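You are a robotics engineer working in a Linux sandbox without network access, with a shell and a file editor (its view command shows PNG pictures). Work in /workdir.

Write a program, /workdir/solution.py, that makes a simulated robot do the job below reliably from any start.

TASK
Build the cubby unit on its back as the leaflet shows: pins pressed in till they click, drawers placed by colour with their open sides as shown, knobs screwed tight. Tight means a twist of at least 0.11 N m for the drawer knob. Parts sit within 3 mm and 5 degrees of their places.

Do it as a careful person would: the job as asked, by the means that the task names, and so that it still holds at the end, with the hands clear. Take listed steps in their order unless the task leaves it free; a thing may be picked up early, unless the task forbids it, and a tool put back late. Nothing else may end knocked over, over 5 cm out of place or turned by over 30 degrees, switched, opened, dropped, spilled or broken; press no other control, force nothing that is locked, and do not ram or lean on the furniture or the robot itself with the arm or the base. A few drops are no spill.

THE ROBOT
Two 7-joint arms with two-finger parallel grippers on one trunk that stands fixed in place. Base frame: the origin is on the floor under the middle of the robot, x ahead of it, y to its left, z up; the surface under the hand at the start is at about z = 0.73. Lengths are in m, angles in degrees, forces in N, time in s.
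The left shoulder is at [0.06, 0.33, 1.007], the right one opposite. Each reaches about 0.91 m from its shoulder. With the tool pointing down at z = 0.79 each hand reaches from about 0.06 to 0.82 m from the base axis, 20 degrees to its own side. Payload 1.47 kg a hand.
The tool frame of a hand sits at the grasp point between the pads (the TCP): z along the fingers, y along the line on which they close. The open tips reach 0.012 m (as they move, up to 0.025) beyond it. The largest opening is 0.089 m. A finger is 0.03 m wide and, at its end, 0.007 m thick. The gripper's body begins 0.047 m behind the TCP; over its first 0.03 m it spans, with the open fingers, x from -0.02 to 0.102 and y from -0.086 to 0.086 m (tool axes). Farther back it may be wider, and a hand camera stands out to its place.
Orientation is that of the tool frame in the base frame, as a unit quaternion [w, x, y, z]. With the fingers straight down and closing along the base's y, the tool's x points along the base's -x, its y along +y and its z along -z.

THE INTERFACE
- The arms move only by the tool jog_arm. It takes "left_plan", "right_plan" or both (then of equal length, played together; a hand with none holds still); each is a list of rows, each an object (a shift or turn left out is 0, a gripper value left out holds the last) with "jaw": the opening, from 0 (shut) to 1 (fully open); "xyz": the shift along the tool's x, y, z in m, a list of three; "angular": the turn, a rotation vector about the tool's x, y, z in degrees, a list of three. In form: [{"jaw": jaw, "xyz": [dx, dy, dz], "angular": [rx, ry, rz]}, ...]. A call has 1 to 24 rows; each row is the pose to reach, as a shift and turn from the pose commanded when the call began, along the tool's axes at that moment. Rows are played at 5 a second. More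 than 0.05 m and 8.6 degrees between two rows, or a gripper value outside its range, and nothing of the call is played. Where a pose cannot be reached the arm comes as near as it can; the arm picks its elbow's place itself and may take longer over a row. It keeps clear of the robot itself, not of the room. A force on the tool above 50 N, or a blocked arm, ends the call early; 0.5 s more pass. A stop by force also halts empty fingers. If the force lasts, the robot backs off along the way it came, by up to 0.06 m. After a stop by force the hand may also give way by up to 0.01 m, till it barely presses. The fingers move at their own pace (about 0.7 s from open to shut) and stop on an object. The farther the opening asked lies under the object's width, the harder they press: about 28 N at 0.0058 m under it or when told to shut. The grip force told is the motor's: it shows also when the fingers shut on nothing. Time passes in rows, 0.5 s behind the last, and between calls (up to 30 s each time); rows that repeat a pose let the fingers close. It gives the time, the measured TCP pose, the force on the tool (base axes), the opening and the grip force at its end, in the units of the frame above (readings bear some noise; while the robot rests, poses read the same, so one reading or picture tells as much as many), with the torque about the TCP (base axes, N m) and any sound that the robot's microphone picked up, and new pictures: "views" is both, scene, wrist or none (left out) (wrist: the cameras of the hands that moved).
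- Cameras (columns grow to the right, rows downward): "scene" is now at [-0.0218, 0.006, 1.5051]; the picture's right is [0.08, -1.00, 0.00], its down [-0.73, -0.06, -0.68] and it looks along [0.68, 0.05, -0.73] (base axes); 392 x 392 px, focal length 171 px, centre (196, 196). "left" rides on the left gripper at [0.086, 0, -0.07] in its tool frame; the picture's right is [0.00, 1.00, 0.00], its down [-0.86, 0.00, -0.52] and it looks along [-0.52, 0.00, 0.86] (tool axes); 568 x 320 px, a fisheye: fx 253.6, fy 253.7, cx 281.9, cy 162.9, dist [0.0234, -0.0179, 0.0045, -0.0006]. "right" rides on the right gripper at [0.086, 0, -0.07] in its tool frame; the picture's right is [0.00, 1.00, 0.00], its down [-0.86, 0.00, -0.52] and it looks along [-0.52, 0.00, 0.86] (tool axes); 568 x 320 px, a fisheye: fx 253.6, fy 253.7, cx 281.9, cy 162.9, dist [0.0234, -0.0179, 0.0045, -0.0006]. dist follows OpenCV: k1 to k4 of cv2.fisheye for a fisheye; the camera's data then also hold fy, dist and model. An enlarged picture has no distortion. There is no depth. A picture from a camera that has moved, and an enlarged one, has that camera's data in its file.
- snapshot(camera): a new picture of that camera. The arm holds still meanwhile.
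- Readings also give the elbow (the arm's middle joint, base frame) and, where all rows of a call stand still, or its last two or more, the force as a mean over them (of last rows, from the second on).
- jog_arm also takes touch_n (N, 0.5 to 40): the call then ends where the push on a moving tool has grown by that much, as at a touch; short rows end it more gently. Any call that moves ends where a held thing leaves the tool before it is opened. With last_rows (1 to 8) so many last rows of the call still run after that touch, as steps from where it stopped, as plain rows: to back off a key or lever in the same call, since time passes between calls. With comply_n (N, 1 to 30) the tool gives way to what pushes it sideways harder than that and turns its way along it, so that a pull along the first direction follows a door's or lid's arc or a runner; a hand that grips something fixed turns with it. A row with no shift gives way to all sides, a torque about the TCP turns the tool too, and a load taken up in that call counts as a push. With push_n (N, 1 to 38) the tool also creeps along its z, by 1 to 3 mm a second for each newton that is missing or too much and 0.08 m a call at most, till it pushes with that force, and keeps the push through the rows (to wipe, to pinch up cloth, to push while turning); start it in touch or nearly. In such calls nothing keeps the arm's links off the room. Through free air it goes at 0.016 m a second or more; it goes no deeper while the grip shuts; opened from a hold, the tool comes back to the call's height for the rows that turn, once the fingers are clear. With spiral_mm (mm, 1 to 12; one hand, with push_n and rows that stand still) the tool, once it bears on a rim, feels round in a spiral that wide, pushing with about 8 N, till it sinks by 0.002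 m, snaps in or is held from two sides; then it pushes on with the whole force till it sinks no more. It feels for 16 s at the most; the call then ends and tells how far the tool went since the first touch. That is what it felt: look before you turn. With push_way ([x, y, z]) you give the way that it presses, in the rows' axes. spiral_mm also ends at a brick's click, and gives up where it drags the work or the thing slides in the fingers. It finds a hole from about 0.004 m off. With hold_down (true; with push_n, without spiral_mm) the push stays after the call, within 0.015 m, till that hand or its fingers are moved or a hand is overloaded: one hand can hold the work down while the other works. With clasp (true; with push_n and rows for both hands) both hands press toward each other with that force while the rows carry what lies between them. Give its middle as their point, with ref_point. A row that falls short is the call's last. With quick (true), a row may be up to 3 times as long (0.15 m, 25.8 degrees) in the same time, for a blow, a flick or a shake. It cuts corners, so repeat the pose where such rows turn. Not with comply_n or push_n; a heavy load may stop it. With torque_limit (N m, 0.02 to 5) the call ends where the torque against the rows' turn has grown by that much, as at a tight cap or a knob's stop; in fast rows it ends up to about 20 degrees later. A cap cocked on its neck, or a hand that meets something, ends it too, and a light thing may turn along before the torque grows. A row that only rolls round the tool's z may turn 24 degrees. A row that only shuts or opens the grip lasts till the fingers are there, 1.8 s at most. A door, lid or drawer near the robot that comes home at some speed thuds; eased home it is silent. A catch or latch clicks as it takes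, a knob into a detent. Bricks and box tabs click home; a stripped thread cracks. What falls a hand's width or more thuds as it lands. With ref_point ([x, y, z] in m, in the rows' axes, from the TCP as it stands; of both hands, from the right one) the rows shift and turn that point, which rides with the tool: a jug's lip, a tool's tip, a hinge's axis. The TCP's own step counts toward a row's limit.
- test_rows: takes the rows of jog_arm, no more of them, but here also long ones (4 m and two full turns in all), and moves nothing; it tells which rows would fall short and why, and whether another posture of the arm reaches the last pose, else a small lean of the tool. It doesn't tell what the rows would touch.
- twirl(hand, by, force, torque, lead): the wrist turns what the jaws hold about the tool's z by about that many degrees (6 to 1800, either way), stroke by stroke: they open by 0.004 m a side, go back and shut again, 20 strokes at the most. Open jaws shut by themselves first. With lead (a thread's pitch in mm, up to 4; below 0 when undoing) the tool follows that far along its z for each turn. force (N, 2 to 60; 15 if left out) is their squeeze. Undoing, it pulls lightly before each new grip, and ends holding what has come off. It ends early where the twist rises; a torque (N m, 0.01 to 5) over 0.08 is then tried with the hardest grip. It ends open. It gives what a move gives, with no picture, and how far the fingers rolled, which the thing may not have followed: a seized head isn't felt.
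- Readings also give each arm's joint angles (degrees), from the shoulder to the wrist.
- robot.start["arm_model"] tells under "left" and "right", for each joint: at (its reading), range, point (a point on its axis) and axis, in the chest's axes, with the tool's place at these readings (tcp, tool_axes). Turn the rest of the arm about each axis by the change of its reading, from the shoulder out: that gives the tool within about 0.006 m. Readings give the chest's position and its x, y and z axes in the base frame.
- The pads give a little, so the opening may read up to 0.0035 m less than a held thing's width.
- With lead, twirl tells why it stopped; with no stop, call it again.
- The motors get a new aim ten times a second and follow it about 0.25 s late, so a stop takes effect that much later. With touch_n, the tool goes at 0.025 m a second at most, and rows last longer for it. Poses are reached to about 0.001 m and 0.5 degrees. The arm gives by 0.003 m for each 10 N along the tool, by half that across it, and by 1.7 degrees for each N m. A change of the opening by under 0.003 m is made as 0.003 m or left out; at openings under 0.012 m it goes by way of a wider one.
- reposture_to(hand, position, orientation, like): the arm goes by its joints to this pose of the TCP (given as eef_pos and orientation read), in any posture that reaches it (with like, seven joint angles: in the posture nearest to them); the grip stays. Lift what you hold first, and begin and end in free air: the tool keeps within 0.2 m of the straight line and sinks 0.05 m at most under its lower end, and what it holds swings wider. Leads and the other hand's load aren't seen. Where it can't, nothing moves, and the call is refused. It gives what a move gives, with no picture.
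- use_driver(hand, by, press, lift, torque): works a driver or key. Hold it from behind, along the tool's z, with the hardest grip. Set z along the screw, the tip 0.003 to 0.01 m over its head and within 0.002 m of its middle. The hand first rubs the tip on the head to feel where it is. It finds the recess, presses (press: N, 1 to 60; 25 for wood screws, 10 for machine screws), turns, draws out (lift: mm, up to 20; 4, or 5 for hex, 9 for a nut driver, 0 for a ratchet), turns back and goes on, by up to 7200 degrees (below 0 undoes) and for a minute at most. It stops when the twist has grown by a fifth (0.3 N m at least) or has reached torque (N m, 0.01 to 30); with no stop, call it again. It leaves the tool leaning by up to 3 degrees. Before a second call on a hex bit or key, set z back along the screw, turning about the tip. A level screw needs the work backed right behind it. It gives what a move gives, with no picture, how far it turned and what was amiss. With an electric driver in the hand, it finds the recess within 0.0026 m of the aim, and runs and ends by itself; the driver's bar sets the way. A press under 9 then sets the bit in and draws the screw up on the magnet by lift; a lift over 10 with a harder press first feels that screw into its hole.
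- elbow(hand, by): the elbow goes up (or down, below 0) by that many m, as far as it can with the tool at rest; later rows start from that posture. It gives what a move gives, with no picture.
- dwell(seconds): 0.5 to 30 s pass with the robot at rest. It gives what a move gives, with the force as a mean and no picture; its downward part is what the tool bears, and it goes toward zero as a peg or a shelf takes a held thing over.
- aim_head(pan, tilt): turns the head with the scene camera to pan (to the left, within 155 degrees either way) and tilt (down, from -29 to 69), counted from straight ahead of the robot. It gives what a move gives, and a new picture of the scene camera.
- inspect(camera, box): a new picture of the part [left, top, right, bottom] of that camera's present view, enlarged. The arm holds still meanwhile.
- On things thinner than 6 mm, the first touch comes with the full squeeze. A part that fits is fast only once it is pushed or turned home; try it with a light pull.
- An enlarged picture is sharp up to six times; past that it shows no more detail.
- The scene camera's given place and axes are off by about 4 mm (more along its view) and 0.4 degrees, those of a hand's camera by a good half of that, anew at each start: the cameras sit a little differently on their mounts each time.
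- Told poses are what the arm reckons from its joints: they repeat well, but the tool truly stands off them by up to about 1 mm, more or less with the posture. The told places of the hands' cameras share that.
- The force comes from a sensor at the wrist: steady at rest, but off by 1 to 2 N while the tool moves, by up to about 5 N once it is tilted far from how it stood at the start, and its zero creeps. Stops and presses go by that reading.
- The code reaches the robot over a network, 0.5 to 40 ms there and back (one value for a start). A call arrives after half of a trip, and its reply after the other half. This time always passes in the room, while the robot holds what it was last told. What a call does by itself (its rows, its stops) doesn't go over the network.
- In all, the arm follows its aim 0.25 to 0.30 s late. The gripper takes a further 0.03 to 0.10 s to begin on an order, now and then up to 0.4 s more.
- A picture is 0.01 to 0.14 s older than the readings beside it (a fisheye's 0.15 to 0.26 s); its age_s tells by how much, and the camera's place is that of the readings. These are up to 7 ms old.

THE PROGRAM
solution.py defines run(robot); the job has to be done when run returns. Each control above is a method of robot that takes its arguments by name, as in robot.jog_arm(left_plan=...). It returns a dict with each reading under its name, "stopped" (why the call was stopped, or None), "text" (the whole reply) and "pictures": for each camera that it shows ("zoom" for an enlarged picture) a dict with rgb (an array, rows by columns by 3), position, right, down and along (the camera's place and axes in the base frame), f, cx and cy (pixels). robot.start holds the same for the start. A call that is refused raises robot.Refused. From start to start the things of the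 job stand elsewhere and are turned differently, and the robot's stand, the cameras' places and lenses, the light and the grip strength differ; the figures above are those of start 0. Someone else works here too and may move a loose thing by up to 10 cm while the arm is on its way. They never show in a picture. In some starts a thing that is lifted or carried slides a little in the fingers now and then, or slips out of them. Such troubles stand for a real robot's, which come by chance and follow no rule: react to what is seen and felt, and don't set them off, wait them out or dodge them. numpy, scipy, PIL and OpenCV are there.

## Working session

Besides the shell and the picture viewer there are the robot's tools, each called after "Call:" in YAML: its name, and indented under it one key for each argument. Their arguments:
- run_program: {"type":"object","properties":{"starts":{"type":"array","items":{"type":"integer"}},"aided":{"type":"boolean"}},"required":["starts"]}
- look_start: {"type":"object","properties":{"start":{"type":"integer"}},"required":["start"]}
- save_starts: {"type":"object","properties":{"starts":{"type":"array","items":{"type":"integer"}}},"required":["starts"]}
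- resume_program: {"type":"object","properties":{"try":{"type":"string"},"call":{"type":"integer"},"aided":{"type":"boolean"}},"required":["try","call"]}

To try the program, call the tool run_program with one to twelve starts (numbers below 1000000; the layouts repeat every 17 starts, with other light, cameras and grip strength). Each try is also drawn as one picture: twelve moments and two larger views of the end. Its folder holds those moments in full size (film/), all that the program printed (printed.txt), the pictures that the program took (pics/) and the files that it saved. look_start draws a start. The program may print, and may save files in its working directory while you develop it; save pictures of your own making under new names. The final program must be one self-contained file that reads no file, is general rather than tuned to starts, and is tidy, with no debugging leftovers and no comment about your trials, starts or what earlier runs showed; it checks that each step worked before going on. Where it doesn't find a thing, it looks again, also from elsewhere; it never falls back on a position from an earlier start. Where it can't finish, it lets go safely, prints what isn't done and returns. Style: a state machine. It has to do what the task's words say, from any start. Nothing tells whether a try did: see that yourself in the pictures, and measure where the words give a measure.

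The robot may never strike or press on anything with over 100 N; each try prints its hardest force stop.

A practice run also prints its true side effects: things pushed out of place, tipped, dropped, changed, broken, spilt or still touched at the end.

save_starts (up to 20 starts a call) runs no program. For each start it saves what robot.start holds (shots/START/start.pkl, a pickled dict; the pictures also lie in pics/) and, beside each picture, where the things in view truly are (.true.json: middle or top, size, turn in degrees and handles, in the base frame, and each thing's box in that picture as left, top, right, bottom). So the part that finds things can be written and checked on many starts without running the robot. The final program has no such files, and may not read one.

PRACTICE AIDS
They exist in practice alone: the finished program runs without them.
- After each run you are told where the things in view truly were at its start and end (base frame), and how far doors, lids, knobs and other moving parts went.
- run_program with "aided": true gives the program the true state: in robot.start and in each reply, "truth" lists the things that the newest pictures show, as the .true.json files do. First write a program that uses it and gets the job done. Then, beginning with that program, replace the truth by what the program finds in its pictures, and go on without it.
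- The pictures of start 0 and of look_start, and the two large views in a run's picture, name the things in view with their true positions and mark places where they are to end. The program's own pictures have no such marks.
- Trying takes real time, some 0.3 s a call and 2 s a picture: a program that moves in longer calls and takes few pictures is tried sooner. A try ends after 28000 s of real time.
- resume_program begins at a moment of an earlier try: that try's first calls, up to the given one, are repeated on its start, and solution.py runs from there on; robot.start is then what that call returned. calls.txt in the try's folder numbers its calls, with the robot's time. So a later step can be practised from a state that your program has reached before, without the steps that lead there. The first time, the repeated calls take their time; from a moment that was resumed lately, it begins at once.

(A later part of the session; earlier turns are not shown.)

```bash
cd /workdir && cat parts/20_rig.py parts/35_eyes.py
```

```text
# ---------------------------------------------------------------- arms

FULL_OPENING = 0.0888
CAMERA = np.array([0.086, 0, -0.07])
FINGERS_DOWN = turn(Y, 180)


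def tip_length(opening):
    """How far the finger tips reach beyond the TCP."""
    return np.interp(opening, [0, 0.0137, 0.0268, 0.04, 0.0532, 0.0708, FULL_OPENING],
                     [0.0243, 0.0255, 0.0254, 0.0242, 0.0227, 0.0186, 0.0124])


def fingers(opening, widest=None):
    """The room that the fingers take between two openings, in the tool frame."""
    widest = widest or opening
    inner, outer, tip, root = opening / 2, widest / 2, tip_length(opening), tip_length(widest) - 0.04
    one = np.array([(-0.015, 0.015, inner, outer + 0.007, root, tip),
                    (-0.009, 0.009, inner + 0.007, outer + 0.0145, root, tip - 0.008),
                    (-0.014, 0.014, inner + 0.003, outer + 0.021, root - 0.016, tip - 0.04),
                    (-0.014, 0.014, inner + 0.003, outer + 0.04, root - 0.045, tip - 0.052)])
    return Solids.of(*one, *(one * [1, 1, -1, -1, 1, 1]))


PALM = Solids.of((-0.028, 0.028, -0.054, 0.054, -0.1, -0.045))
HAND = PALM + Solids.of((-0.04, 0.04, -0.054, 0.054, -0.2, -0.1), (-0.065, 0.065, -0.065, 0.065, -0.31, -0.2),
                        (-0.057, -0.03, -0.02, 0.02, -0.12, -0.076), (0.07, 0.104, -0.018, 0.018, -0.1, -0.055),
                        (0.03, 0.09, -0.008, 0.008, -0.125, -0.085))


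class Rig:
    """The robot, its newest readings and its two arms."""

    def __init__(self, robot):
        self.robot = robot
        self.readings = dict(robot.start)
        self.arms = [Arm(self, side) for side in ('left', 'right')]

    def call(self, tool, **arguments):
        try:
            reply = getattr(self.robot, tool)(**arguments)
        except self.robot.Refused as refusal:
            raise Trouble(f'{tool} was refused: {refusal}') from refusal
        self.readings.update(reply)
        return reply

    def other(self, arm):
        return self.arms[arm is self.arms[0]]


class Arm:
    """One arm. It keeps track of the commanded pose, from which the rows count."""

    def __init__(self, rig, side):
        self.rig, self.side = rig, side
        model = rig.readings['arm_model'][side]
        points, tool_z = np.array(model['point']), np.array(model['tool_axes'][2])
        wrist_to_tcp = np.array(model['tcp']) - points[5]
        self.shoulder = points[0] + rig.readings['chest position']
        self.length = norm(points[3] - points[0]) + norm(points[4] - points[3])
        self.hand_length = wrist_to_tcp @ tool_z
        self.wrist_offset = norm(np.cross(wrist_to_tcp, tool_z))
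        self.roll_sense = -np.sign(np.dot(model['axis'][6], tool_z))
        self.outward = np.sign(self.shoulder[1])
        self.aim = self.pose
        self.mishaps = []

    def reading(self, name):
        return self.rig.readings[f'{self.side}_{name}']

    @property
    def pose(self):
        pose = shift(self.reading('eef_pos'))
        pose[:3, :3] = Rotation.from_quat(np.roll(self.reading('orientation'), -1)).as_matrix()
        return pose

    @property
    def opening(self):
        return self.reading('grip_width')

    @property
    def roll(self):
        """The last joint's angle, counted like the hand's turn about the vertical."""
        return self.roll_sense * self.reading('joint angles')[6]

    @property
    def solids(self):
        """The room that the arm takes, with the limbs drawn generously."""
        joints = [self.shoulder, np.array(self.reading('elbow')), self.wrist(self.pose)]
        limbs = sum(Solids.rod(0.125, -0.08, norm(end - start) + 0.08).at(frame(start, X + Y, end - start))
                    for start, end in zip(joints, joints[1:]))
        return limbs + (HAND + fingers(self.opening)).at(self.pose)

    def wrist(self, poses):
        return poses[..., :3, 3] - self.hand_length * poses[..., :3, 2]

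    def outreach(self, poses):
        return bearing(self.wrist(poses) - self.shoulder)

    def roll_for(self, poses, near=0.0):
        """The roll of the wrist that poses roughly take."""
        x, z = poses[..., :3, 0], poses[..., :3, 2]
        heading = bearing(x + x[..., 2:] * (z - Z) / np.maximum(1 - z[..., 2:], 1e-6))
        return near + wrapped(heading - self.outreach(poses) - near)

    def effort(self, poses):
        """How awkward poses are for this arm; infinite where they are out of reach."""
        tool_z, to_wrist = poses[..., :3, 2], self.wrist(poses) - self.shoulder
        aside = norm(np.cross(to_wrist, tool_z), axis=-1)
        slack = self.length - np.hypot((to_wrist * tool_z).sum(-1), aside - self.wrist_offset)
        roll = abs(self.roll_for(poses))
        effort = (np.maximum(0, 0.05 - slack) * 50 + np.maximum(0, roll - 115) / 15
                  + np.maximum(0, 0.24 - norm(to_wrist, axis=-1)) * 30 + (angle_between(-Z, tool_z) / 28) ** 2)
        for pose in self.mishaps:
            effort = effort + 8 * np.exp(-(apart(poses, raised(pose, 0.05)) / 0.09) ** 2)
        return np.where((slack < 0.008) | (roll > 155), np.inf, effort)

    def path(self, goals, step=0.048, degrees=8.3):
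        """Rows along straight lines through the goals; the wrist turns the way that it is free to."""
        def lean(pose):
            return unit(np.cross(-Z, pose[:3, 2])) * angle_between(-Z, pose[:3, 2])

        rows, last = [], self.aim
        roll = self.roll_for(last, self.roll)
        for goal in goals:
            next_roll = self.roll_for(goal, roll if norm(rotvec(inv(last) @ goal)) < 15 else 0)
            start, end = last[:3, 3], goal[:3, 3]
            heading = roll + self.outreach(last)
            swing = next_roll - roll + wrapped(self.outreach(goal) - self.outreach(last))
            count = int(np.ceil(max(norm(end - start) / step, 1e-6,
                                    1.1 * np.hypot(swing, norm(lean(goal) - lean(last))) / degrees)))
            for share in np.arange(1, count + 1) / count:
                rows.append(shift(start + share * (end - start)) @ turn(lean(last) + share * (lean(goal) - lean(last)))
                            @ turn(Z, heading + share * swing + 180) @ FINGERS_DOWN)
            last, roll = goal, next_roll
        return rows

    def plan(self, poses, opening=None):
        rows = [{'xyz': step[:3, 3].tolist(), 'angular': rotvec(step).tolist()}
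                for step in (inv(self.aim) @ pose for pose in poses)]
        if opening is not None:
            for row in rows:
                row['jaw'] = float(np.clip(opening / FULL_OPENING, 0, 1))
        return {f'{self.side}_plan': rows}

    def play(self, poses, opening=None, **options):
        """Plays rows until they end or a stop comes, and gives the last reply."""
        while True:
            count = next((k for k, pose in enumerate(poses[:24])
                          if norm(rotvec(inv(self.aim) @ pose)) > 170), 24)
            batch, poses = poses[:max(count, 1)], poses[max(count, 1):]
            reply = self.rig.call('jog_arm', **self.plan(batch, opening), **options)
            self.follow(batch, reply, options)
            if reply['stopped'] or not poses:
                return reply

    def follow(self, batch, reply, options):
        """Updates the commanded pose after a call."""
        lag = inv(batch[-1]) @ self.pose
        if reply['stopped'] and "on the row's line" in reply['stopped']:
            way = unit(batch[-1][:3, 3] - self.aim[:3, 3])
            self.aim = shift(way * (way @ (self.pose[:3, 3] - self.aim[:3, 3]))) @ self.aim
        elif reply['stopped'] or 'push_n' in options or norm(lag[:3, 3]) > 0.012:
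            self.aim = self.pose
        elif norm(self.reading('contact_force')) < 3:
            self.aim = batch[-1] @ shift(0.25 * lag[:3, 3]) @ turn(rotvec(lag), 0.25)
        else:
            self.aim = batch[-1]

    def can_reach(self, goals):
        """Whether the arm would get through these poses."""
        reply = self.rig.call('test_rows', **self.plan(self.path(goals, step=0.3, degrees=45)[:24]))
        return 'fall short' not in reply['text']

    def move(self, *goals, opening=None, settle=0):
        """Goes through the goals in free air, with a beat at each corner."""
        corners = [pose for goal in goals[:-1] for pose in (goal, goal)]
        reply = self.play(self.path(corners + [goals[-1]] * (1 + settle)), opening)
        if reply['stopped'] or norm(self.pose[:3, 3] - goals[-1][:3, 3]) > 0.006:
            raise Trouble(f'the {self.side} hand did not get there: {reply["stopped"]}')

    def reposture(self, goal):
        """Goes to a pose high up in whatever posture reaches it."""
        quaternion = np.roll(Rotation.from_matrix(goal[:3, :3]).as_quat(), 1)
        self.rig.call('reposture_to', hand=self.side, position=goal[:3, 3].tolist(), orientation=quaternion.tolist())
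        self.aim = self.pose

    def feel(self, goal, force):
        """Creeps to the goal and stops at a touch."""
        return self.play(self.path([goal], step=0.005), touch_n=force)

    def press(self, force, rows=4, **options):
        """Pushes straight down with a force."""
        return self.play([self.aim] * rows, push_n=force, push_way=(-self.aim[2, :3]).tolist(), **options)

    def jaws(self, opening):
        return self.play([self.aim], opening)

    def twirl(self, **options):
        reply = self.rig.call('twirl', hand=self.side, **options)
        self.aim = self.pose
        return reply


class Eyes:
    """Takes enlarged pictures with the three cameras."""

    def __init__(self, rig):
        self.rig = rig
        self.lenses = dict(rig.readings['pictures'])
        self.cameras = {'scene': Camera((0.005, 0.5)), 'left': Camera((0.002, 0.3)), 'right': Camera((0.002, 0.3))}
        self.seats = {arm.side: inv(arm.pose) @ told_pose(self.lenses[arm.side]) for arm in rig.arms}

    def picture(self, arm, point, radius):
        """A picture of the space round a point, from this arm's hand or else from the head."""
        name = arm.side if arm else 'scene'
        lens = self.lenses[name]
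        local = apply(inv(arm.pose @ self.seats[name] if arm else told_pose(lens)), point)
        off_axis, angle = np.arctan2(norm(local[:2]), local[2]), np.arctan(radius / norm(local))
        pixel = (lens['cx'], lens['cy']) + lens['f'] * unit(local[:2]) * (off_axis if arm else np.tan(off_axis))
        size = np.array(lens['rgb'].shape[1::-1])
        half = int(np.clip(lens['f'] * angle, size[0] / 12 + 1, 145))
        left, top = np.clip(pixel - half, 0, size - 2 * half).astype(int).tolist()
        reply = self.rig.call('inspect', camera=name, box=[left, top, left + 2 * half, top + 2 * half])
        screens = sum(fingers(arm.opening).at(arm.pose) if other is arm else other.solids for other in self.rig.arms)
        return View(reply['pictures']['zoom'], self.cameras[name], screens)

    def turn_head(self, pan):
        self.lenses['scene'] = self.rig.call('aim_head', pan=pan, tilt=50)['pictures']['scene']


def viewpoint(point, azimuth, slant, distance):
    """The tool's pose from which its camera sees the point above the fingers."""
    tool = turn(Z, azimuth + 180) @ turn(Y, 22 - slant) @ FINGERS_DOWN
    eye = point + distance * (turn(Z, azimuth) @ turn(Y, slant))[:3, 2]
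    return shift(eye - tool[:3, :3] @ CAMERA) @ tool
```

```bash
cd /workdir && cat parts/30_vision.py
```

```text
# ---------------------------------------------------------------- vision

BINS = 12
PALETTE = {
    # The middle and the spread of log brightness, log red / green and log green / blue.
    'wood': ((-0.45, 0.0, 0.0), (1.0, 0.11, 0.13)),
    'beech': ((-0.5, 0.09, 0.08), (0.9, 0.1, 0.14)),
    'black': ((-1.2, -0.05, -0.05), (0.9, 0.14, 0.14)),
    'mat': ((-0.5, -0.17, -0.15), (0.8, 0.09, 0.12)),
    'white': ((0.05, -0.09, -0.2), (0.5, 0.11, 0.13)),
    'brass': ((-0.55, 0.05, 0.55), (0.9, 0.14, 0.28)),
    'red': ((-0.6, 0.6, -0.13), (0.9, 0.3, 0.17)),
    'yellow': ((-0.25, 0.02, 0.55), (0.8, 0.13, 0.42)),
    'green': ((-0.5, -0.56, 0.2), (0.9, 0.25, 0.17)),
    'blue': ((-0.45, -0.42, -0.58), (0.9, 0.25, 0.22)),
}
TONES, SPREADS = np.array([PALETTE[colour] for colour in COLOURS]).transpose(1, 0, 2)
TO_TONE = np.array([[1 / 3, 1, 0], [1 / 3, -1, 1], [1 / 3, 0, -1]])


def told_pose(picture):
    pose = shift(picture['position'])
    axes = np.column_stack([picture['right'], picture['down'], picture['along']])
    pose[:3, :3] = Rotation.from_matrix(axes).as_matrix()
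    return pose


class Camera:
    """A camera's correction: how it sits on its mount, and how it renders the back panel's wood."""

    def __init__(self, slack):
        self.slack = np.repeat(slack, 3)
        self.mount = np.eye(4)
        self.wood = np.array([5.15, 0.15, 0.26])

    def balance(self, views, points):
        """Takes the tone of wood from these points on the back panel."""
        spots = [(view, *view.index(view.project(points))) for view in views]
        self.wood = np.median(np.concatenate([view.tones[row, column][free] for view, row, column, free in spots]), 0)


class View:
    """An enlarged picture, with the solids of the robot that may hide things in it."""

    def __init__(self, picture, camera, screens):
        self.camera, self.screens = camera, screens
        self.told = told_pose(picture)
        self.focal, self.centre = picture['f'], np.array([picture['cx'], picture['cy']]) - 0.5
        self.image = np.log(cv2.GaussianBlur(picture['rgb'].astype(np.float32), (0, 0), 0.7) + 12)
        self.size = len(self.image)

    @property
    def pose(self):
        return self.told @ self.camera.mount

    @property
    def eye(self):
        return self.pose[:3, 3]

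    def project(self, points):
        local = apply(inv(self.pose), points)
        return local[..., :2] / np.maximum(local[..., 2:], 1e-3) * self.focal + self.centre

    def rays(self, pixels):
        flat = (pixels - self.centre) / self.focal
        return np.concatenate([flat, np.ones_like(flat[..., :1])], -1) @ self.pose[:3, :3].T

    def index(self, pixels):
        """Rows and columns of these pixels, and which of them show more than the robot."""
        column, row = np.moveaxis(np.clip(pixels + 0.5, 0, self.size - 1).astype(int), -1, 0)
        return row, column, self.free[row, column]

    def shows(self, point):
        return self.index(self.project(point))[2]

    @cached_property
    def free(self):
        cells = np.stack(np.meshgrid(*[np.arange(2, self.size, 4.0)] * 2), -1)
        hidden = self.screens.hide(self.eye, self.eye + 2 * self.rays(cells.reshape(-1, 2)), 0.0005)
        free = ~np.kron(hidden.reshape(cells.shape[:2]), np.ones((4, 4), bool))[:self.size, :self.size]
        return ndimage.binary_erosion(free, iterations=3)

    @cached_property
    def tones(self):
        return cv2.GaussianBlur(self.image, (0, 0), 1.2) @ TO_TONE

    @cached_property
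    def edges(self):
        """For each direction, how near each pixel is to a clear edge that runs that way."""
        dx, dy = (cv2.Sobel(self.image, -1, *order, scale=1 / 8) for order in ((1, 0), (0, 1)))
        cosine, sine = (cv2.GaussianBlur(part.sum(2), (0, 0), 1) for part in (dy * dy - dx * dx, -2 * dx * dy))
        strength, angle = np.hypot(cosine, sine) ** 0.5, np.arctan2(sine, cosine)
        strength = np.maximum(strength - 2 * np.median(strength), 0)
        strength /= strength + 0.03
        maps = []
        for k in range(BINS):
            near = strength * np.exp(8 * (np.cos(angle - np.float32(2 * np.pi * k / BINS)) - 1))
            for _ in range(6):
                near = np.maximum(near, 0.72 * cv2.dilate(near, None))
            maps.append(near)
        return (np.array(maps) * 255).astype(np.uint8)

    @cached_property
    def lines(self):
        """The two ends of each straight edge in the picture."""
        finder = cv2.createLineSegmentDetector()
        channels = np.clip((self.image - 2.4) * 80, 0, 255).astype(np.uint8).transpose(2, 0, 1)
        ends = np.concatenate([np.reshape(found, (-1, 2, 2)) for found in
                               (finder.detect(channel.copy())[0] for channel in channels[::2]) if found is not None])
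        length = norm(ends[:, 1] - ends[:, 0], axis=1) * self.index(ends.mean(1))[2]
        return ends[np.argsort(-length)[:min(700, (length > 12).sum())]]

    def edge_at(self, pixels, ways):
        row, column, free = self.index(pixels)
        direction = np.rint(np.arctan2(ways[..., 1], ways[..., 0]) * (BINS / np.pi)).astype(int) % BINS
        return self.edges[direction, row, column] / 255, free

    def colour_at(self, pixels, tags):
        row, column, free = self.index(pixels)
        off = (self.tones[row, column] - self.camera.wood - TONES[tags]) / SPREADS[tags]
        return 1 / (1 + (off * off).sum(-1) ** 2 / 4), free

    def facing(self, marks, eyes):
        """Which marks face each of the eyes; these are given in the marks' frame."""
        least = np.where(marks.tag < 0, 0, 0.3) * norm(eyes - marks.point[:1].sum(0), axis=-1, keepdims=True)
        first, second = (eyes @ normal.T - (marks.point * normal).sum(1) > least
                         for normal in (marks.first, marks.second))
        return np.where(marks.tag == Marks.OUTLINE, first ^ second, first | second)

    def seen(self, marks, solids):
        """The edge marks in sight, each moved to where its eased edge shows."""
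        marks = marks[(marks.tag < 0) & self.facing(marks, self.eye)]
        marks = marks[self.shows(marks.point)]
        if len(marks):
            marks = marks[~solids.hide(self.eye, marks.point)]
        sight, corner = marks.point - self.eye, marks.first + marks.second
        grazing = unit(np.cross(sight, marks.way))
        grazing *= np.sign((grazing * corner).sum(1, keepdims=True))
        on_outline = (sight * marks.first).sum(1) * (sight * marks.second).sum(1) < 0
        bulge = np.where(on_outline[:, None], grazing, unit(corner))
        return marks.point + marks.radius[:, None] * (bulge - corner), marks.way, on_outline

    def offsets(self, points, ways, reach):
        """How far the picture's edges lie from the points: the normals, the distances and their weights."""
        sight = points - self.eye
        normals = unit(np.cross(sight, ways))
        pixels = self.project(points)
        across, along = ((self.project(points + 1e-4 * way) - pixels) * 1e4 for way in (normals, ways))
        reach = np.maximum(reach, 1.5 / norm(across, axis=1))[:, None]
        steps = np.linspace(-1.5, 1.5, 31) * reach
        spots = pixels[:, None] + steps[..., None] * across[:, None]

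        def sample(aside):
            where = (spots + aside[:, None]).astype(np.float32)
            return cv2.remap(self.image, where, None, cv2.INTER_LINEAR, borderMode=cv2.BORDER_REPLICATE)

        slope = norm(sum(sample(k * unit(along) + 0.7 * unit(across)) - sample(k * unit(along) - 0.7 * unit(across))
                         for k in (-1.5, 0, 1.5)), axis=2) / 4.2
        peaks = (slope[:, 1:-1] >= slope[:, :-2]) & (slope[:, 1:-1] >= slope[:, 2:])
        best = (peaks * slope[:, 1:-1] * np.exp(-(steps / reach)[:, 1:-1] ** 2)).argmax(1) + 1
        rows = np.arange(len(points))
        before, top, after = (slope[rows, best + k] for k in (-1, 0, 1))
        finer = np.clip((before - after) / np.minimum(2 * (before - 2 * top + after), -1e-9), -1, 1)
        weights = top ** 2 / (top ** 2 + 0.04 ** 2) * norm(np.cross(unit(sight), ways), axis=1)
        return normals, steps[rows, best] + finer * 0.1 * reach[:, 0], weights


def likeness(marks, poses, views, solids=None, trust=0.0):
    """How well the pictures show the marks at each pose, from 0 to 1; it tends to trust where few are in sight."""
    is_edge = marks.tag < 0
    edge_marks, colour_marks = marks[is_edge], marks[~is_edge]
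    totals = np.zeros((4, len(poses)))
    for view in views:
        to_camera = inv(view.pose) @ poses
        turned, offset = to_camera[:, :3, :3].transpose(0, 2, 1), to_camera[:, None, :3, 3]
        eyes = -(offset @ to_camera[:, :3, :3])[:, 0]
        for k, some in ((0, edge_marks), (2, colour_marks)):
            shown = view.facing(some, eyes)
            local = (some.point @ turned + offset)[shown]
            flat = local[:, :2] / np.maximum(local[:, 2:], 1e-3)
            which, mark = np.nonzero(shown)
            if k == 0:
                ways = (some.way @ turned)[shown]
                value, free = view.edge_at(flat * view.focal + view.centre, ways[:, :2] - flat * ways[:, 2:])
            else:
                value, free = view.colour_at(flat * view.focal + view.centre, some.tag[mark])
            if solids is not None and len(local):
                free &= ~solids.hide(view.eye, apply(view.pose, local))
            totals[k:k + 2] += [np.bincount(which, weights, len(poses)) for weights in (value * free, free)]
    edge, colour = ((totals[k] + share * trust) / (totals[k + 1] + share + 1e-9)
                    for k, share in ((0, 0.04 * len(edge_marks)), (2, 0.02 * len(colour_marks))))
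    return edge * colour if len(edge_marks) else colour


def distinct(poses, count):
    """The first so many of the poses that are not much like an earlier one."""
    chosen = poses[:1]
    for pose in poses[1:]:
        if len(chosen) < count and apart(pose, chosen, 0.03).min() > 0.008:
            chosen = np.concatenate([chosen, [pose]])
    return chosen


def climb(shape, poses, views, slack, axes=None, keep=16):
    """The best of the poses, each improved by random steps of about the slack in the given axes."""
    for marks, count in ((shape.sketch[shape.sketch.tag >= 0], 10000), (shape.sketch, 1500), (shape.sample, 600)):
        scores = [likeness(marks, poses[k:k + 500], views) for k in range(0, len(poses), 500)]
        poses = poses[np.argsort(-np.concatenate(scores))[:count]]
    poses, random, tries = distinct(poses, keep), np.random.default_rng(0), 24
    for scale in (1, 0.7, 0.5, 0.35, 0.2):
        steps = random.normal(size=(tries, 6)) * slack * scale * (random.random((tries, 6)) < 0.6)
        motions = np.array([np.eye(4)] + [shift(step[:3]) @ turn(step[3:]) for step in steps])
        pivots = np.array([shift(apply(pose, shape.middle)) if axes is None else axes for pose in poses])[:, None]
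        trials = pivots @ motions @ inv(pivots) @ poses[:, None]
        scores = likeness(shape.sample, trials.reshape(-1, 4, 4), views).reshape(len(poses), -1)
        poses = trials[np.arange(len(poses)), scores.argmax(1)]
    scores = scores.max(1)
    return distinct(poses[np.argsort(-scores)[:np.sum(scores >= 0.45 * scores.max())]], keep)


def refine(shape, pose, views, solids, slack, axes=None, cameras=(), reaches=(0.003, 0.002, 0.0013, 0.001)):
    """Fits the shape's edges to the pictures; the listed cameras are corrected along with it."""
    axes = shift(apply(pose, shape.middle)) if axes is None else axes
    stiffness = np.diag(np.concatenate([slack, *(camera.slack for camera in cameras)]) ** -2.0)
    state = np.concatenate([np.zeros(6), *([*camera.mount[:3, 3], *rotvec(camera.mount)] for camera in cameras)])

    def rates(points, normals, origin):
        return np.hstack([normals @ origin[:3, :3],
                          np.radians(np.cross(points - origin[:3, 3], normals)) @ origin[:3, :3]])

    for reach in reaches:
        now, found = moved(pose, state[:6], axes), []
        for view in views:
            points, ways, on_outline = view.seen(shape.marks.at(now), solids + shape.solids.at(now))
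            if len(points):
                normals, offsets, weights = view.offsets(points, ways, reach)
                rows = [rates(points, normals, axes)]
                rows += [-rates(points, normals, view.pose) * (view.camera is camera) for camera in cameras]
                found.append((np.hstack(rows), offsets, weights * (0.5 + 0.5 * on_outline)))
        if not found:
            break
        rows, offsets, weights = map(np.concatenate, zip(*found))
        step = np.zeros_like(state)
        for width in (1, 0.6, 0.35):
            weighted = rows.T * weights / (1 + ((offsets - rows @ step) / (width * reach)) ** 2) / 0.001 ** 2
            step = np.linalg.solve(weighted @ rows + stiffness, weighted @ offsets - stiffness @ state)
        state = state + step
        for k, camera in enumerate(cameras, 1):
            camera.mount = moved(np.eye(4), state[6 * k:6 * k + 6], np.eye(4))
    return moved(pose, state[:6], axes)


def straight_edges(views, low, high):
    """The straight edges in a box of space that the views agree on, as pairs of ends."""
    found = []
    for a, b in itertools.combinations(views, 2):
        rays = a.rays(a.lines), b.rays(b.lines)
        normal_a, normal_b = (unit(np.cross(ends[:, 0], ends[:, 1])) for ends in rays)
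        depth = (normal_b @ (b.eye - a.eye)) / (rays[0] @ normal_b.T + 1e-12)
        middle = a.eye + np.einsum('ikj,ikx->ijx', depth, rays[0]) / 2
        i, j = np.nonzero(((middle > low) & (middle < high)).all(2) & (abs(normal_a @ normal_b.T) < 0.98))
        ends_a = a.eye + depth[i, :, j, None] * rays[0][i]
        ends_b = b.eye + rays[1][j] * ((normal_a[i] @ (a.eye - b.eye))[:, None]
                                       / (rays[1][j] * normal_a[i, None]).sum(2))[..., None]
        way = unit(ends_a[:, 1] - ends_a[:, 0])
        span_a, span_b = (np.sort(((ends - ends_a[:, :1]) * way[:, None]).sum(2)) for ends in (ends_a, ends_b))
        span = np.column_stack([np.maximum(span_a, span_b)[:, 0], np.minimum(span_a, span_b)[:, 1]])
        good = np.diff(span)[:, 0] > np.maximum(0.011, 0.4 * np.maximum(np.diff(span_a), np.diff(span_b))[:, 0])
        found.append((ends_a[:, :1] + span[..., None] * way[:, None])[good])
    ends = np.concatenate(found)
    points = ends[:, :1] + np.linspace(0.1, 0.9, 7)[:, None] * (ends[:, 1:] - ends[:, :1])
    support = 0
    for view in views:
        pixels = view.project(points)
        value, free = view.edge_at(pixels, pixels[:, -1:] - pixels[:, :1])
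        support += (free * np.maximum(value - 0.3, -0.1)).mean(1)
    ends = ends[np.argsort(-support * norm(ends[:, 1] - ends[:, 0], axis=1) ** 0.3)]
    cells = np.rint(np.hstack([ends.mean(1) / 0.005, np.diff(ends, axis=1)[:, 0] ** 2 / 0.0005]))
    return ends[np.sort(np.unique(cells, axis=0, return_index=True)[1])[:700]]


def box_guesses(shape, ends):
    """Poses at which a corner of the shape's body lies where two edges meet squarely."""
    way = unit(ends[:, 1] - ends[:, 0])
    i, j = np.nonzero(np.triu(abs(way @ way.T) < 0.1))
    between = ends[j, 0] - ends[i, 0]
    meet = abs((between * np.cross(way[i], way[j])).sum(1)) < 0.003
    i, j, between = i[meet], j[meet], between[meet]
    corner = ends[i, 0] + way[i] * ((between * way[i]).sum(1) - (between * way[j]).sum(1)
                                    * (way[i] * way[j]).sum(1))[:, None]
    legs, spans = [], []
    for k in (i, j):
        span = ((ends[k] - corner[:, None]) * way[k, None]).sum(2)
        sign = np.sign(span.sum(1, keepdims=True))
        legs.append(way[k] * sign)
        spans.append(np.sort(span * sign))
    third = unit(np.cross(*legs))
    axes = np.stack([legs[0], np.cross(third, legs[0]), third], 2)
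    poses = []
    for order in map(list, itertools.permutations(range(3))):
        size = shape.size[order]
        fits = np.all([(span[:, 0] > -0.004) & (span[:, 0] < 0.3 * length) & (span[:, 1] > 0.25 * length)
                       & (span[:, 1] < length + 0.005) for span, length in zip(spans, size)], 0)
        for side, flip_x, flip_z in itertools.product((-1, 1), (1, -1)[:3 - len(shape.symmetry)], (-1, 1)):
            own = axes[fits][:, :, np.argsort(order)]
            x, z = flip_x * own[:, :, 0], flip_z * own[:, :, 2]
            pose = np.tile(np.eye(4), (len(own), 1, 1))
            pose[:, :3] = np.stack([x, np.cross(z, x), z, corner[fits] + axes[fits] @ (size * [1, 1, side] / 2)
                                    + z * shape.size[2] / 2], 2)
            poses.append(pose)
    return np.concatenate(poses)


def round_guesses(shape, views, low, high):
    """Poses at which the shape's head lies where the views show a round spot of its colour."""
    grid = np.stack(np.meshgrid(*map(np.arange, low, high, [0.004] * 3), indexing='ij'), -1)
    points, tag = grid.reshape(-1, 3), shape.sample.tag[-1]
    colours = [view.colour_at(view.project(points), tag) for view in views]
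    count = sum(free for _, free in colours)
    likely = np.nonzero((sum(value * free for value, free in colours) > 0.45 * count) & (count > 1))[0]
    ring, score = np.array([turn(Z, degrees)[:2, 0] for degrees in range(0, 360, 30)]), np.zeros(len(points))
    for view, (colour, _) in zip(views, colours):
        radius = 0.53 * shape.size[0] * view.focal / norm(points[likely] - view.eye, axis=1)
        value, free = view.edge_at(view.project(points[likely])[:, None] + radius[:, None, None] * ring,
                                   ring[:, ::-1] * [-1, 1])
        score[likely] += (value * free).mean(1) * colour[likely] / (count[likely] + 1)
    score *= score == ndimage.maximum_filter(score.reshape(grid.shape[:3]), 5).ravel()
    leans = [turn(Z, heading) @ turn(Y, lean) for lean, step in ((0, 360), (45, 45), (90, 30), (135, 90), (180, 360))
             for heading in range(0, 360, step)]
    return np.array([shift(points[k]) @ lean @ shift(-shape.middle) for k in np.argsort(-score)[:40] for lean in leans])


def anyhow(shape):
    """The slack of a pose that is free in every way."""
    return np.repeat([0.003, 0.25 / max(shape.size)], 3)


def sliding(shape):
    """The slack of a pose that rests on a level."""
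    return anyhow(shape) * [1, 1, 0.01, 0.002, 0.002, 1]


def match(shape, pose, views, solids, trust=0.0):
    return likeness(shape.marks, pose[None], views, solids + shape.solids.at(pose), trust)[0]


def levelled(shape, pose, levels):
    """The pose squarely at rest on one of the levels, if it nearly is so."""
    axis = 2 if shape.is_round else abs(pose[2, :3]).argmax()
    up, middle = pose[:3, axis] * np.sign(pose[2, axis]), shift(apply(pose, shape.middle))
    if angle_between(up, Z) > 3 * anyhow(shape)[3] or abs(pose[2, axis]) < 0.9:
        return None
    pose = moved(pose, [0, 0, 0, *unit(np.cross(up, Z)) * angle_between(up, Z)], middle)
    rise = min(np.array(levels) - shape.solids.at(pose).bottom(), key=abs)
    return raised(pose, rise) if abs(rise) < 0.0045 else None


def openness(pose, views, solids):
    """How much the pictures speak for a drawer's open side being where this pose has it."""
    points = apply(pose, [[(x, -0.025, z) for x in np.linspace(-0.0245, 0.0245, 21)]
                          for z in np.linspace(-0.012, -0.055, 9)])
    evidence = 0
    for view in views:
        facing = unit(points[4, 10] - view.eye) @ pose[:3, 1]
        row, column, free = view.index(view.project(points))
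        shown = (free & ~solids.hide(view.eye, points.reshape(-1, 3), 0.001).reshape(free.shape)).all(1)
        if facing > 0.15 and shown.any():
            light = view.image[row, column].mean(2)[shown]
            contrast = np.median(light.max(1) - light[:, 1:-1].min(1))
            evidence += facing * shown.mean() * np.clip(contrast - 0.24, -0.15, 0.25)
    return evidence


def settle(shape, pose, views, solids, levels):
    """A rough pose made exact, and the slack that it has."""
    pose = refine(shape, pose, views, solids, anyhow(shape))
    level = levelled(shape, pose, levels)
    if level is not None:
        level = refine(shape, level, views, solids, sliding(shape))
        if match(shape, level, views, solids) > 0.88 * match(shape, pose, views, solids):
            return level, sliding(shape)
    return pose, anyhow(shape) / 3


def guesses(shapes, views, low, high):
    """Yields the shapes that may be in a box of space, each with a rough pose."""
    ends = None
    for shape in shapes:
        if shape.is_round:
            poses = round_guesses(shape, views, low, high)
        else:
            ends = straight_edges(views, low, high) if ends is None else ends
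            poses = box_guesses(shape, ends)
        middles = (poses @ [*shape.middle, 1])[:, :3]
        poses = poses[middles[:, 2] - abs(poses[:, 2, :3]) @ shape.size / 2 > low[2] - 0.006]
        if len(poses):
            for pose in climb(shape, poses, views, anyhow(shape), keep=40 if shape.is_round else 16):
                yield shape, pose
```

```bash
cd /workdir && cat parts/40_world.py parts/45_plan.py
```

```text
# ---------------------------------------------------------------- what is where

# How a part goes in: the heights over its place at which it first meets the unit, at which it is surely
# on its way and from which it may be let go, the force that counts as a touch, and the hand's greatest lean.
Fit = namedtuple('Fit', 'entry engaged rises force lean')
FITS = {SIDE: Fit(0.008, 0.0055, (0,), 12, 50), SHELF: Fit(0.07, 0.012, (0,), 12, 50),
        DIVIDER: Fit(0.078, 0.0055, (0,), 10, 50), PIN: Fit(0.036, 0.026, (0.014,), 7, 62),
        KNOB: Fit(0.009, 0.012, (0,), 4, 1),
        **{shape: Fit(0.07, 0.03, (0.002, 0.008, 0.014, 0.022), 8, 35) for shape in DRAWERS.values()}}
CELLS = [(-0.032, -0.2 / 3), (0.032, -0.2 / 3), (0.032, 0), (0.032, 0.2 / 3)]
FURNITURE = Solids.of((-0.6, 0.6, -0.9, 0.9, -0.1, TABLE_LEVEL), (-0.23, 0.138, -0.45, 0.45, -0.1, MAT_LEVEL),
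                      (-0.099, 0.099, -0.05, 0.05, MAT_LEVEL, -0.002), (-0.04, 0.04, -0.136, 0.136, MAT_LEVEL, -0.002))
LEVELS = np.array([TABLE_LEVEL, MAT_LEVEL, 0, -0.008, HEIGHT])


class Part:
    """A thing that was found, with its pose and the ways in which that pose may be off."""

    def __init__(self, shape, pose, slack):
        self.shape, self.pose, self.slack = shape, pose, slack
        self.votes = np.zeros(4)

    @property
    def solids(self):
        return self.shape.solids.at(self.pose)

    @property
    def middle(self):
        return apply(self.pose, self.shape.middle)

    def orient(self, views, solids):
        """Settles what the outline leaves open: a drawer's open side, or the spin of a round part."""
        if self.shape.is_round:
            tilted = abs(self.pose[2, 2]) < 0.999
            self.pose = frame(self.pose[:3, 3], np.cross(Z, self.pose[:3, 2]) if tilted else Y, self.pose[:3, 2])
        elif self.shape in DRAWERS.values():
            turned = [self.pose @ turn(Z, 90 * k) for k in range(4)]
            self.votes += [2 * match(self.shape, pose, views, solids) + openness(pose, views, solids)
                           for pose in turned]
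            self.pose, self.votes = turned[self.votes.argmax()], np.roll(self.votes, -self.votes.argmax())


class Step:
    """One place on the unit, or on the drawer of an earlier step, and the part that has been put there."""

    def __init__(self, shape, place, on=None):
        self.shape, self.fit, self.place, self.on = shape, FITS[shape], place, on
        self.part, self.fast = None, False

    @property
    def target(self):
        return self.place if self.on is None else shift(*self.on.part.pose[:2, 3], self.place[2, 3])

    def rise(self, part):
        """How high a part stands over this place; infinite if it is not lined up with it."""
        offset = inv(self.target) @ part.pose
        skew = (angle_between(offset[:3, 2], Z) / 2 if self.shape.is_round
                else min(norm(rotvec(offset @ symmetry)) for symmetry in self.shape.symmetry))
        lined_up = part.shape is self.shape and norm(offset[:2, 3]) < 0.0035 and skew < 4.5
        return abs(offset[2, 3]) if lined_up else np.inf

    @property
    def done(self):
        return self.part is not None and self.fast and self.rise(self.part) < 0.0028


def leaflet_steps(origin, colours):
    """The leaflet's steps in their order, for a back panel at this pose and these colours of the cells."""
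    def place(x, y, z, degrees=0):
        return origin @ shift(x, y, z) @ turn(Z, degrees)

    drawers = [Step(DRAWERS[colour], place(*cell, 0.08, -90)) for colour, cell in zip(colours, CELLS)]
    return [*(Step(SIDE, place(0, y, HEIGHT)) for y in (-0.1, 0.1)),
            *(Step(SHELF, place(x, 0, HEIGHT, 90)) for x in (0.064, 0, -0.064)),
            *(Step(PIN, place(x, y, HEIGHT + 0.012)) for x in (0.064, -0.064) for y in (0.1, -0.1)),
            *(Step(DIVIDER, place(x, y / 3, HEIGHT)) for x, y in ((0.032, -0.1), (0.032, 0.1), (-0.032, -0.1))),
            *drawers, *(Step(KNOB, place(*cell, 0.102), on) for cell, on in zip(CELLS, drawers))]


class World:
    """What is known of the table: the unit's frame, the fixtures, the parts and the steps."""

    def __init__(self, origin):
        self.origin, self.props = origin, []
        self.colours, self.parts, self.steps = [], [], []

    @property
    def levels(self):
        return self.origin[2, 3] + LEVELS

    def solids(self, *without):
        return sum([(FURNITURE + PANEL.solids).at(self.origin), *self.props,
                    *(part.solids for part in self.parts if part not in without)])

    def obstacles(self, *without):
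        """The solids, and while things are missing, the layer over the table in which they may be."""
        unknown = [Solids.of((-0.3, 0.3, -0.6, 0.6, 0, 0.085)).at(self.origin)] * bool(self.missing())
        return sum([self.solids(*without), *unknown])

    def loose(self, shape):
        placed = [step.part for step in self.steps]
        return [part for part in self.parts if part.shape is shape and part not in placed]

    def missing(self):
        """The shapes of which fewer are known than there must be."""
        wanted = Counter([PIN_BLOCK, *(step.shape for step in self.steps)])
        return wanted - Counter(part.shape for part in self.parts)

    def forget(self, part):
        self.parts = [other for other in self.parts if other is not part]
        self.sort_out()

    def sort_out(self):
        """Finds which part stands in the place of each step."""
        for step in self.steps:
            ready = step.on is None or step.on.part is not None
            part = next((part for part in self.parts if ready and step.rise(part) < step.fit.engaged), None)
            step.part, step.fast = part, step.fast and part is not None

    def add_racks(self):
        """Each board that stands on the mat is flanked by the two blocks of its rack."""
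        for part in self.parts:
            if part.shape.size[1] == BOARD and part.pose[2, 2] > 0.99:
                foot = part.solids.bottom() - part.pose[2, 3]
                self.props.append(Solids.of(*((-0.015, 0.015, side * 0.0065, side * 0.0185, foot, foot + 0.02)
                                              for side in (-1, 1))).at(part.pose))

    def confirm(self, part, views, axes=None, least=0.3):
        """Corrects a part's pose from the pictures; false if they do not show it there."""
        shape, solids = part.shape, self.solids(part)
        pose = climb(shape, part.pose[None], views, 0.6 * part.slack, axes)[0]
        fits = [refine(shape, start, views, solids, part.slack, axes) for start in (part.pose, pose)]
        scores = [match(shape, pose, views, solids, trust=0.65) for pose in fits]
        if max(scores) < least:
            return False
        part.pose = fits[int(scores[1] > 1.1 * scores[0])]
        part.orient(views, solids)
        return True

    def update(self, views, centre, reach, least):
        """Checks the parts round a point against the pictures, and finds those that are missing."""
        for part in [part for part in self.parts if norm((part.middle - centre)[:2]) < reach]:
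            if not self.confirm(part, views):
                self.forget(part)
        low = np.array([*centre[:2] - reach, self.levels[0]])
        rough = list(guesses(self.missing(), views, low, low + [2 * reach, 2 * reach, 0.17]))
        for is_round in (False, True):
            solids = self.solids()
            rated = [(match(shape, pose, views, solids), shape, pose) for shape, pose in rough
                     if shape.is_round == is_round]
            for score, shape, pose in sorted(rated, key=lambda entry: -entry[0]):
                if score > 0.5 * least and shape in self.missing():
                    self.consider(shape, pose, views, least)
        self.sort_out()

    def consider(self, shape, pose, views, least):
        """Takes a guess for a part if it shows well, has room and rests on something."""
        solids, body = self.solids(), shape.solids[:1] if shape.is_round else shape.solids
        if body.at(pose).gap(solids) < -0.006:
            return
        part = Part(shape, *settle(shape, pose, views, solids, self.levels))
        if (match(shape, part.pose, views, solids) > least and body.at(part.pose).gap(solids) > -0.004
                and part.solids.gap(solids) < 0.004 and sum(view.shows(part.middle) for view in views) > 1):
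            part.orient(views, solids)
            self.parts.append(part)


# ---------------------------------------------------------------- planning

BITE = 0.0045
SPREAD, LET_GO = 0.014, 0.007
STANDOFF = 0.075
DIRECT_ENOUGH = 9
Grasps = namedtuple('Grasps', 'tool width cost')
Leg = namedtuple('Leg', 'cost kind goal grasp')


@cache
def grasps_of(shape):
    """The ways to hold a shape: the tool's poses in its frame, the widths and what each costs."""
    rows = []
    for grip in shape.grips:
        axes = [spin[:3, :3] @ grip.axis for spin in shape.symmetry] if shape.is_round else [grip.axis, -grip.axis]
        tools = np.array([frame(grip.point, axis, Y if axis[2] else -Z) @ turn(Y, tilt)
                          @ shift(aside, 0, BITE - tip_length(grip.width))
                          for axis in axes for tilt in range(0, 360, 15) for aside in (0, -0.01, 0.01)])
        clear = (HAND + fingers(grip.width + 0.004)).gaps(tools, shape.solids) > 0.0015
        rows += [(tool, grip.width, grip.cost + 1.5 * (k % 3 > 0)) for k, tool in enumerate(tools) if clear[k]]
    return Grasps(*map(np.array, zip(*rows)))


def crowding(gaps):
    return np.where(gaps < 0.0005, np.inf, 2.5 * (1 - gaps / 0.012) ** 2)


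def strains(arms, shape, poses, solids, spread=SPREAD, lean=62):
    """What it costs to take or to leave a part: by arm, by pose of the part and by grasp."""
    grasps = grasps_of(shape)
    tools = np.array(poses)[:, None] @ grasps.tool
    costs = np.array([np.maximum(arm.effort(tools), arm.effort(raised(tools, 0.1))) for arm in arms])
    costs[:, angle_between(-Z, tools[..., :3, 2]) > lean] = np.inf
    for width in set(grasps.width):
        hand = HAND + fingers(width, width + spread)
        which = np.isfinite(costs).any(0) & (grasps.width == width)
        gaps = hand.gaps(tools[which], solids, -STANDOFF * tools[which][:, :3, 2])
        gaps[gaps > 0] = np.minimum(gaps[gaps > 0], hand.gaps(tools[which][gaps > 0], solids, 0.1 * Z))
        costs[:, which] += crowding(gaps)
    return costs


class Routes:
    """For each arm and grasp, the cheapest next leg of a held part's way to the place of a step.

    A leg goes to the place itself, to a free spot on the mat for a new grasp, or to the other hand.
    """

    def __init__(self, arms, world, step, part):
        self.arms, self.world, self.part, self.shape = arms, world, part, part.shape
        self.grasps, self.solids = grasps_of(part.shape), world.solids(part)
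        self.legs = [[Leg(np.inf, None, None, None)] * len(self.grasps.cost) for _ in arms]
        rises, goals = zip(*((rise, raised(step.target @ symmetry, rise))
                             for symmetry in self.shape.symmetry for rise in step.fit.rises))
        costs = strains(arms, self.shape, goals, self.solids, LET_GO, step.fit.lean)
        self.offer(State.FIT, goals, costs + 60 * np.array(rises)[:, None])

    def costs(self):
        return np.array([[leg.cost for leg in legs] for legs in self.legs])

    def offer(self, kind, goals, costs):
        """Takes over those goals that are cheaper than what is known; costs are by arm, goal and grasp."""
        for a, n in zip(*np.nonzero(costs.min(1) < self.costs())):
            self.legs[a][n] = Leg(costs[a, :, n].min(), kind, goals[costs[a, :, n].argmin()], None)

    def free_spots(self, count=3):
        """Spots on the mat with room round them, the handiest first."""
        grid = np.array([self.world.origin @ shift(x, y, MAT_LEVEL) for x in np.arange(-0.18, 0.1, 0.02)
                         for y in np.arange(-0.4, 0.41, 0.02)])
        radius = max(self.shape.size) / 2 if max(self.shape.size) < 0.1 else 0.05
        room = Solids.rod(radius, 0.05, 0.2).gaps(grid, self.solids[2:], -0.048 * Z, horizon=0.05)
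        cost = norm(grid[:, :2, 3] - (0.45, 0), axis=1) - 6 * room
        spots = []
        for spot in grid[np.argsort(cost)][room[np.argsort(cost)] > 0.008]:
            if len(spots) < count and all(apart(spot, other) > 0.12 for other in spots):
                spots.append(spot)
        return spots

    def rests(self):
        """Poses in which the part may be set down: upright, or lying if it is not upright now."""
        upright = self.part.pose[2, 2] > 0.85
        attitudes = [np.eye(4)] * (self.shape is not PIN)
        if self.shape is PIN or not upright:
            attitudes += ([turn(Y, 83)] if self.shape.is_round
                          else [turn(X, 90), turn(X, -90)] if self.shape.size[1] == BOARD
                          else [turn(Y, 90) @ turn(Z, degrees) for degrees in (0, 90, 180, 270)])
        poses = [spot @ turn(Z, degrees) @ attitude @ shift(-self.shape.middle) for spot in self.free_spots()
                 for attitude in attitudes for degrees in range(0, 360, 45 if attitude[2, 2] < 1 else 30)]
        poses = np.array([raised(pose, self.world.levels[1] - self.shape.solids.at(pose).bottom()) for pose in poses])
        return poses[self.shape.solids.gaps(poses, self.solids[2:]) > 0.006] if len(poses) else poses

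    def allow_rests(self):
        rests = self.rests()
        if len(rests):
            costs = strains(self.arms, self.shape, rests, self.solids)
            for _ in range(3):
                onward = (costs + self.grasps.cost + self.costs()[:, None]).min((0, 2))
                self.offer(State.SET_DOWN, rests, costs + onward[:, None] + 6)

    def allow_handover(self, wanted):
        """Adds handovers in the air for the grasps that cost least by wanted."""
        poses = np.array([shift(0.45, 0, 1.08) @ turn(Z, a) @ turn(Y, b) @ turn(Z, c) @ shift(-self.shape.middle)
                          for a in range(0, 360, 30) for b in range(0, 181, 30) for c in range(0, 360, 30)])
        onward, (tools, widths, _) = self.costs() + self.grasps.cost, self.grasps

        def efforts(arm, which):
            hands = poses[:, None] @ tools[which]
            return np.where(arm.outward * arm.wrist(hands)[..., 1] > 0.12, arm.effort(hands), np.inf)

        for a, (giver, taker) in enumerate(itertools.permutations(self.arms)):
            takes = np.argsort(onward[1 - a])[:150]
            takes = takes[widths[takes] == widths[takes[0]]]
            hand, taking = HAND + fingers(widths[takes[0]], widths[takes[0]] + SPREAD), efforts(taker, takes)
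            for n in np.argsort(wanted[a])[:min(60, np.isfinite(wanted[a]).sum())]:
                giving = (HAND + fingers(widths[n], widths[n] + LET_GO)).at(tools[n])
                gaps = hand.gaps(tools[takes], giving, -STANDOFF * tools[takes, :3, 2])
                costs = (efforts(giver, [n]) + taking) / 2 + onward[1 - a, takes] + 3 * crowding(gaps - 0.003) + 8
                h, m = np.unravel_index(costs.argmin(), costs.shape)
                if costs[h, m] < self.legs[a][n].cost:
                    self.legs[a][n] = Leg(costs[h, m], State.HAND_OVER, poses[h], takes[m])

    def best(self, entry):
        """The cheapest total, arm and grasp, given what it costs to come to hold the part each way."""
        if (entry + self.costs()).min() > DIRECT_ENOUGH:
            self.allow_rests()
        if (entry + self.costs()).min() > 2.5 * DIRECT_ENOUGH and not self.shape.is_round:
            self.allow_handover(entry)
        totals = entry + self.costs()
        return totals.min(), *np.unravel_index(totals.argmin(), totals.shape)
```

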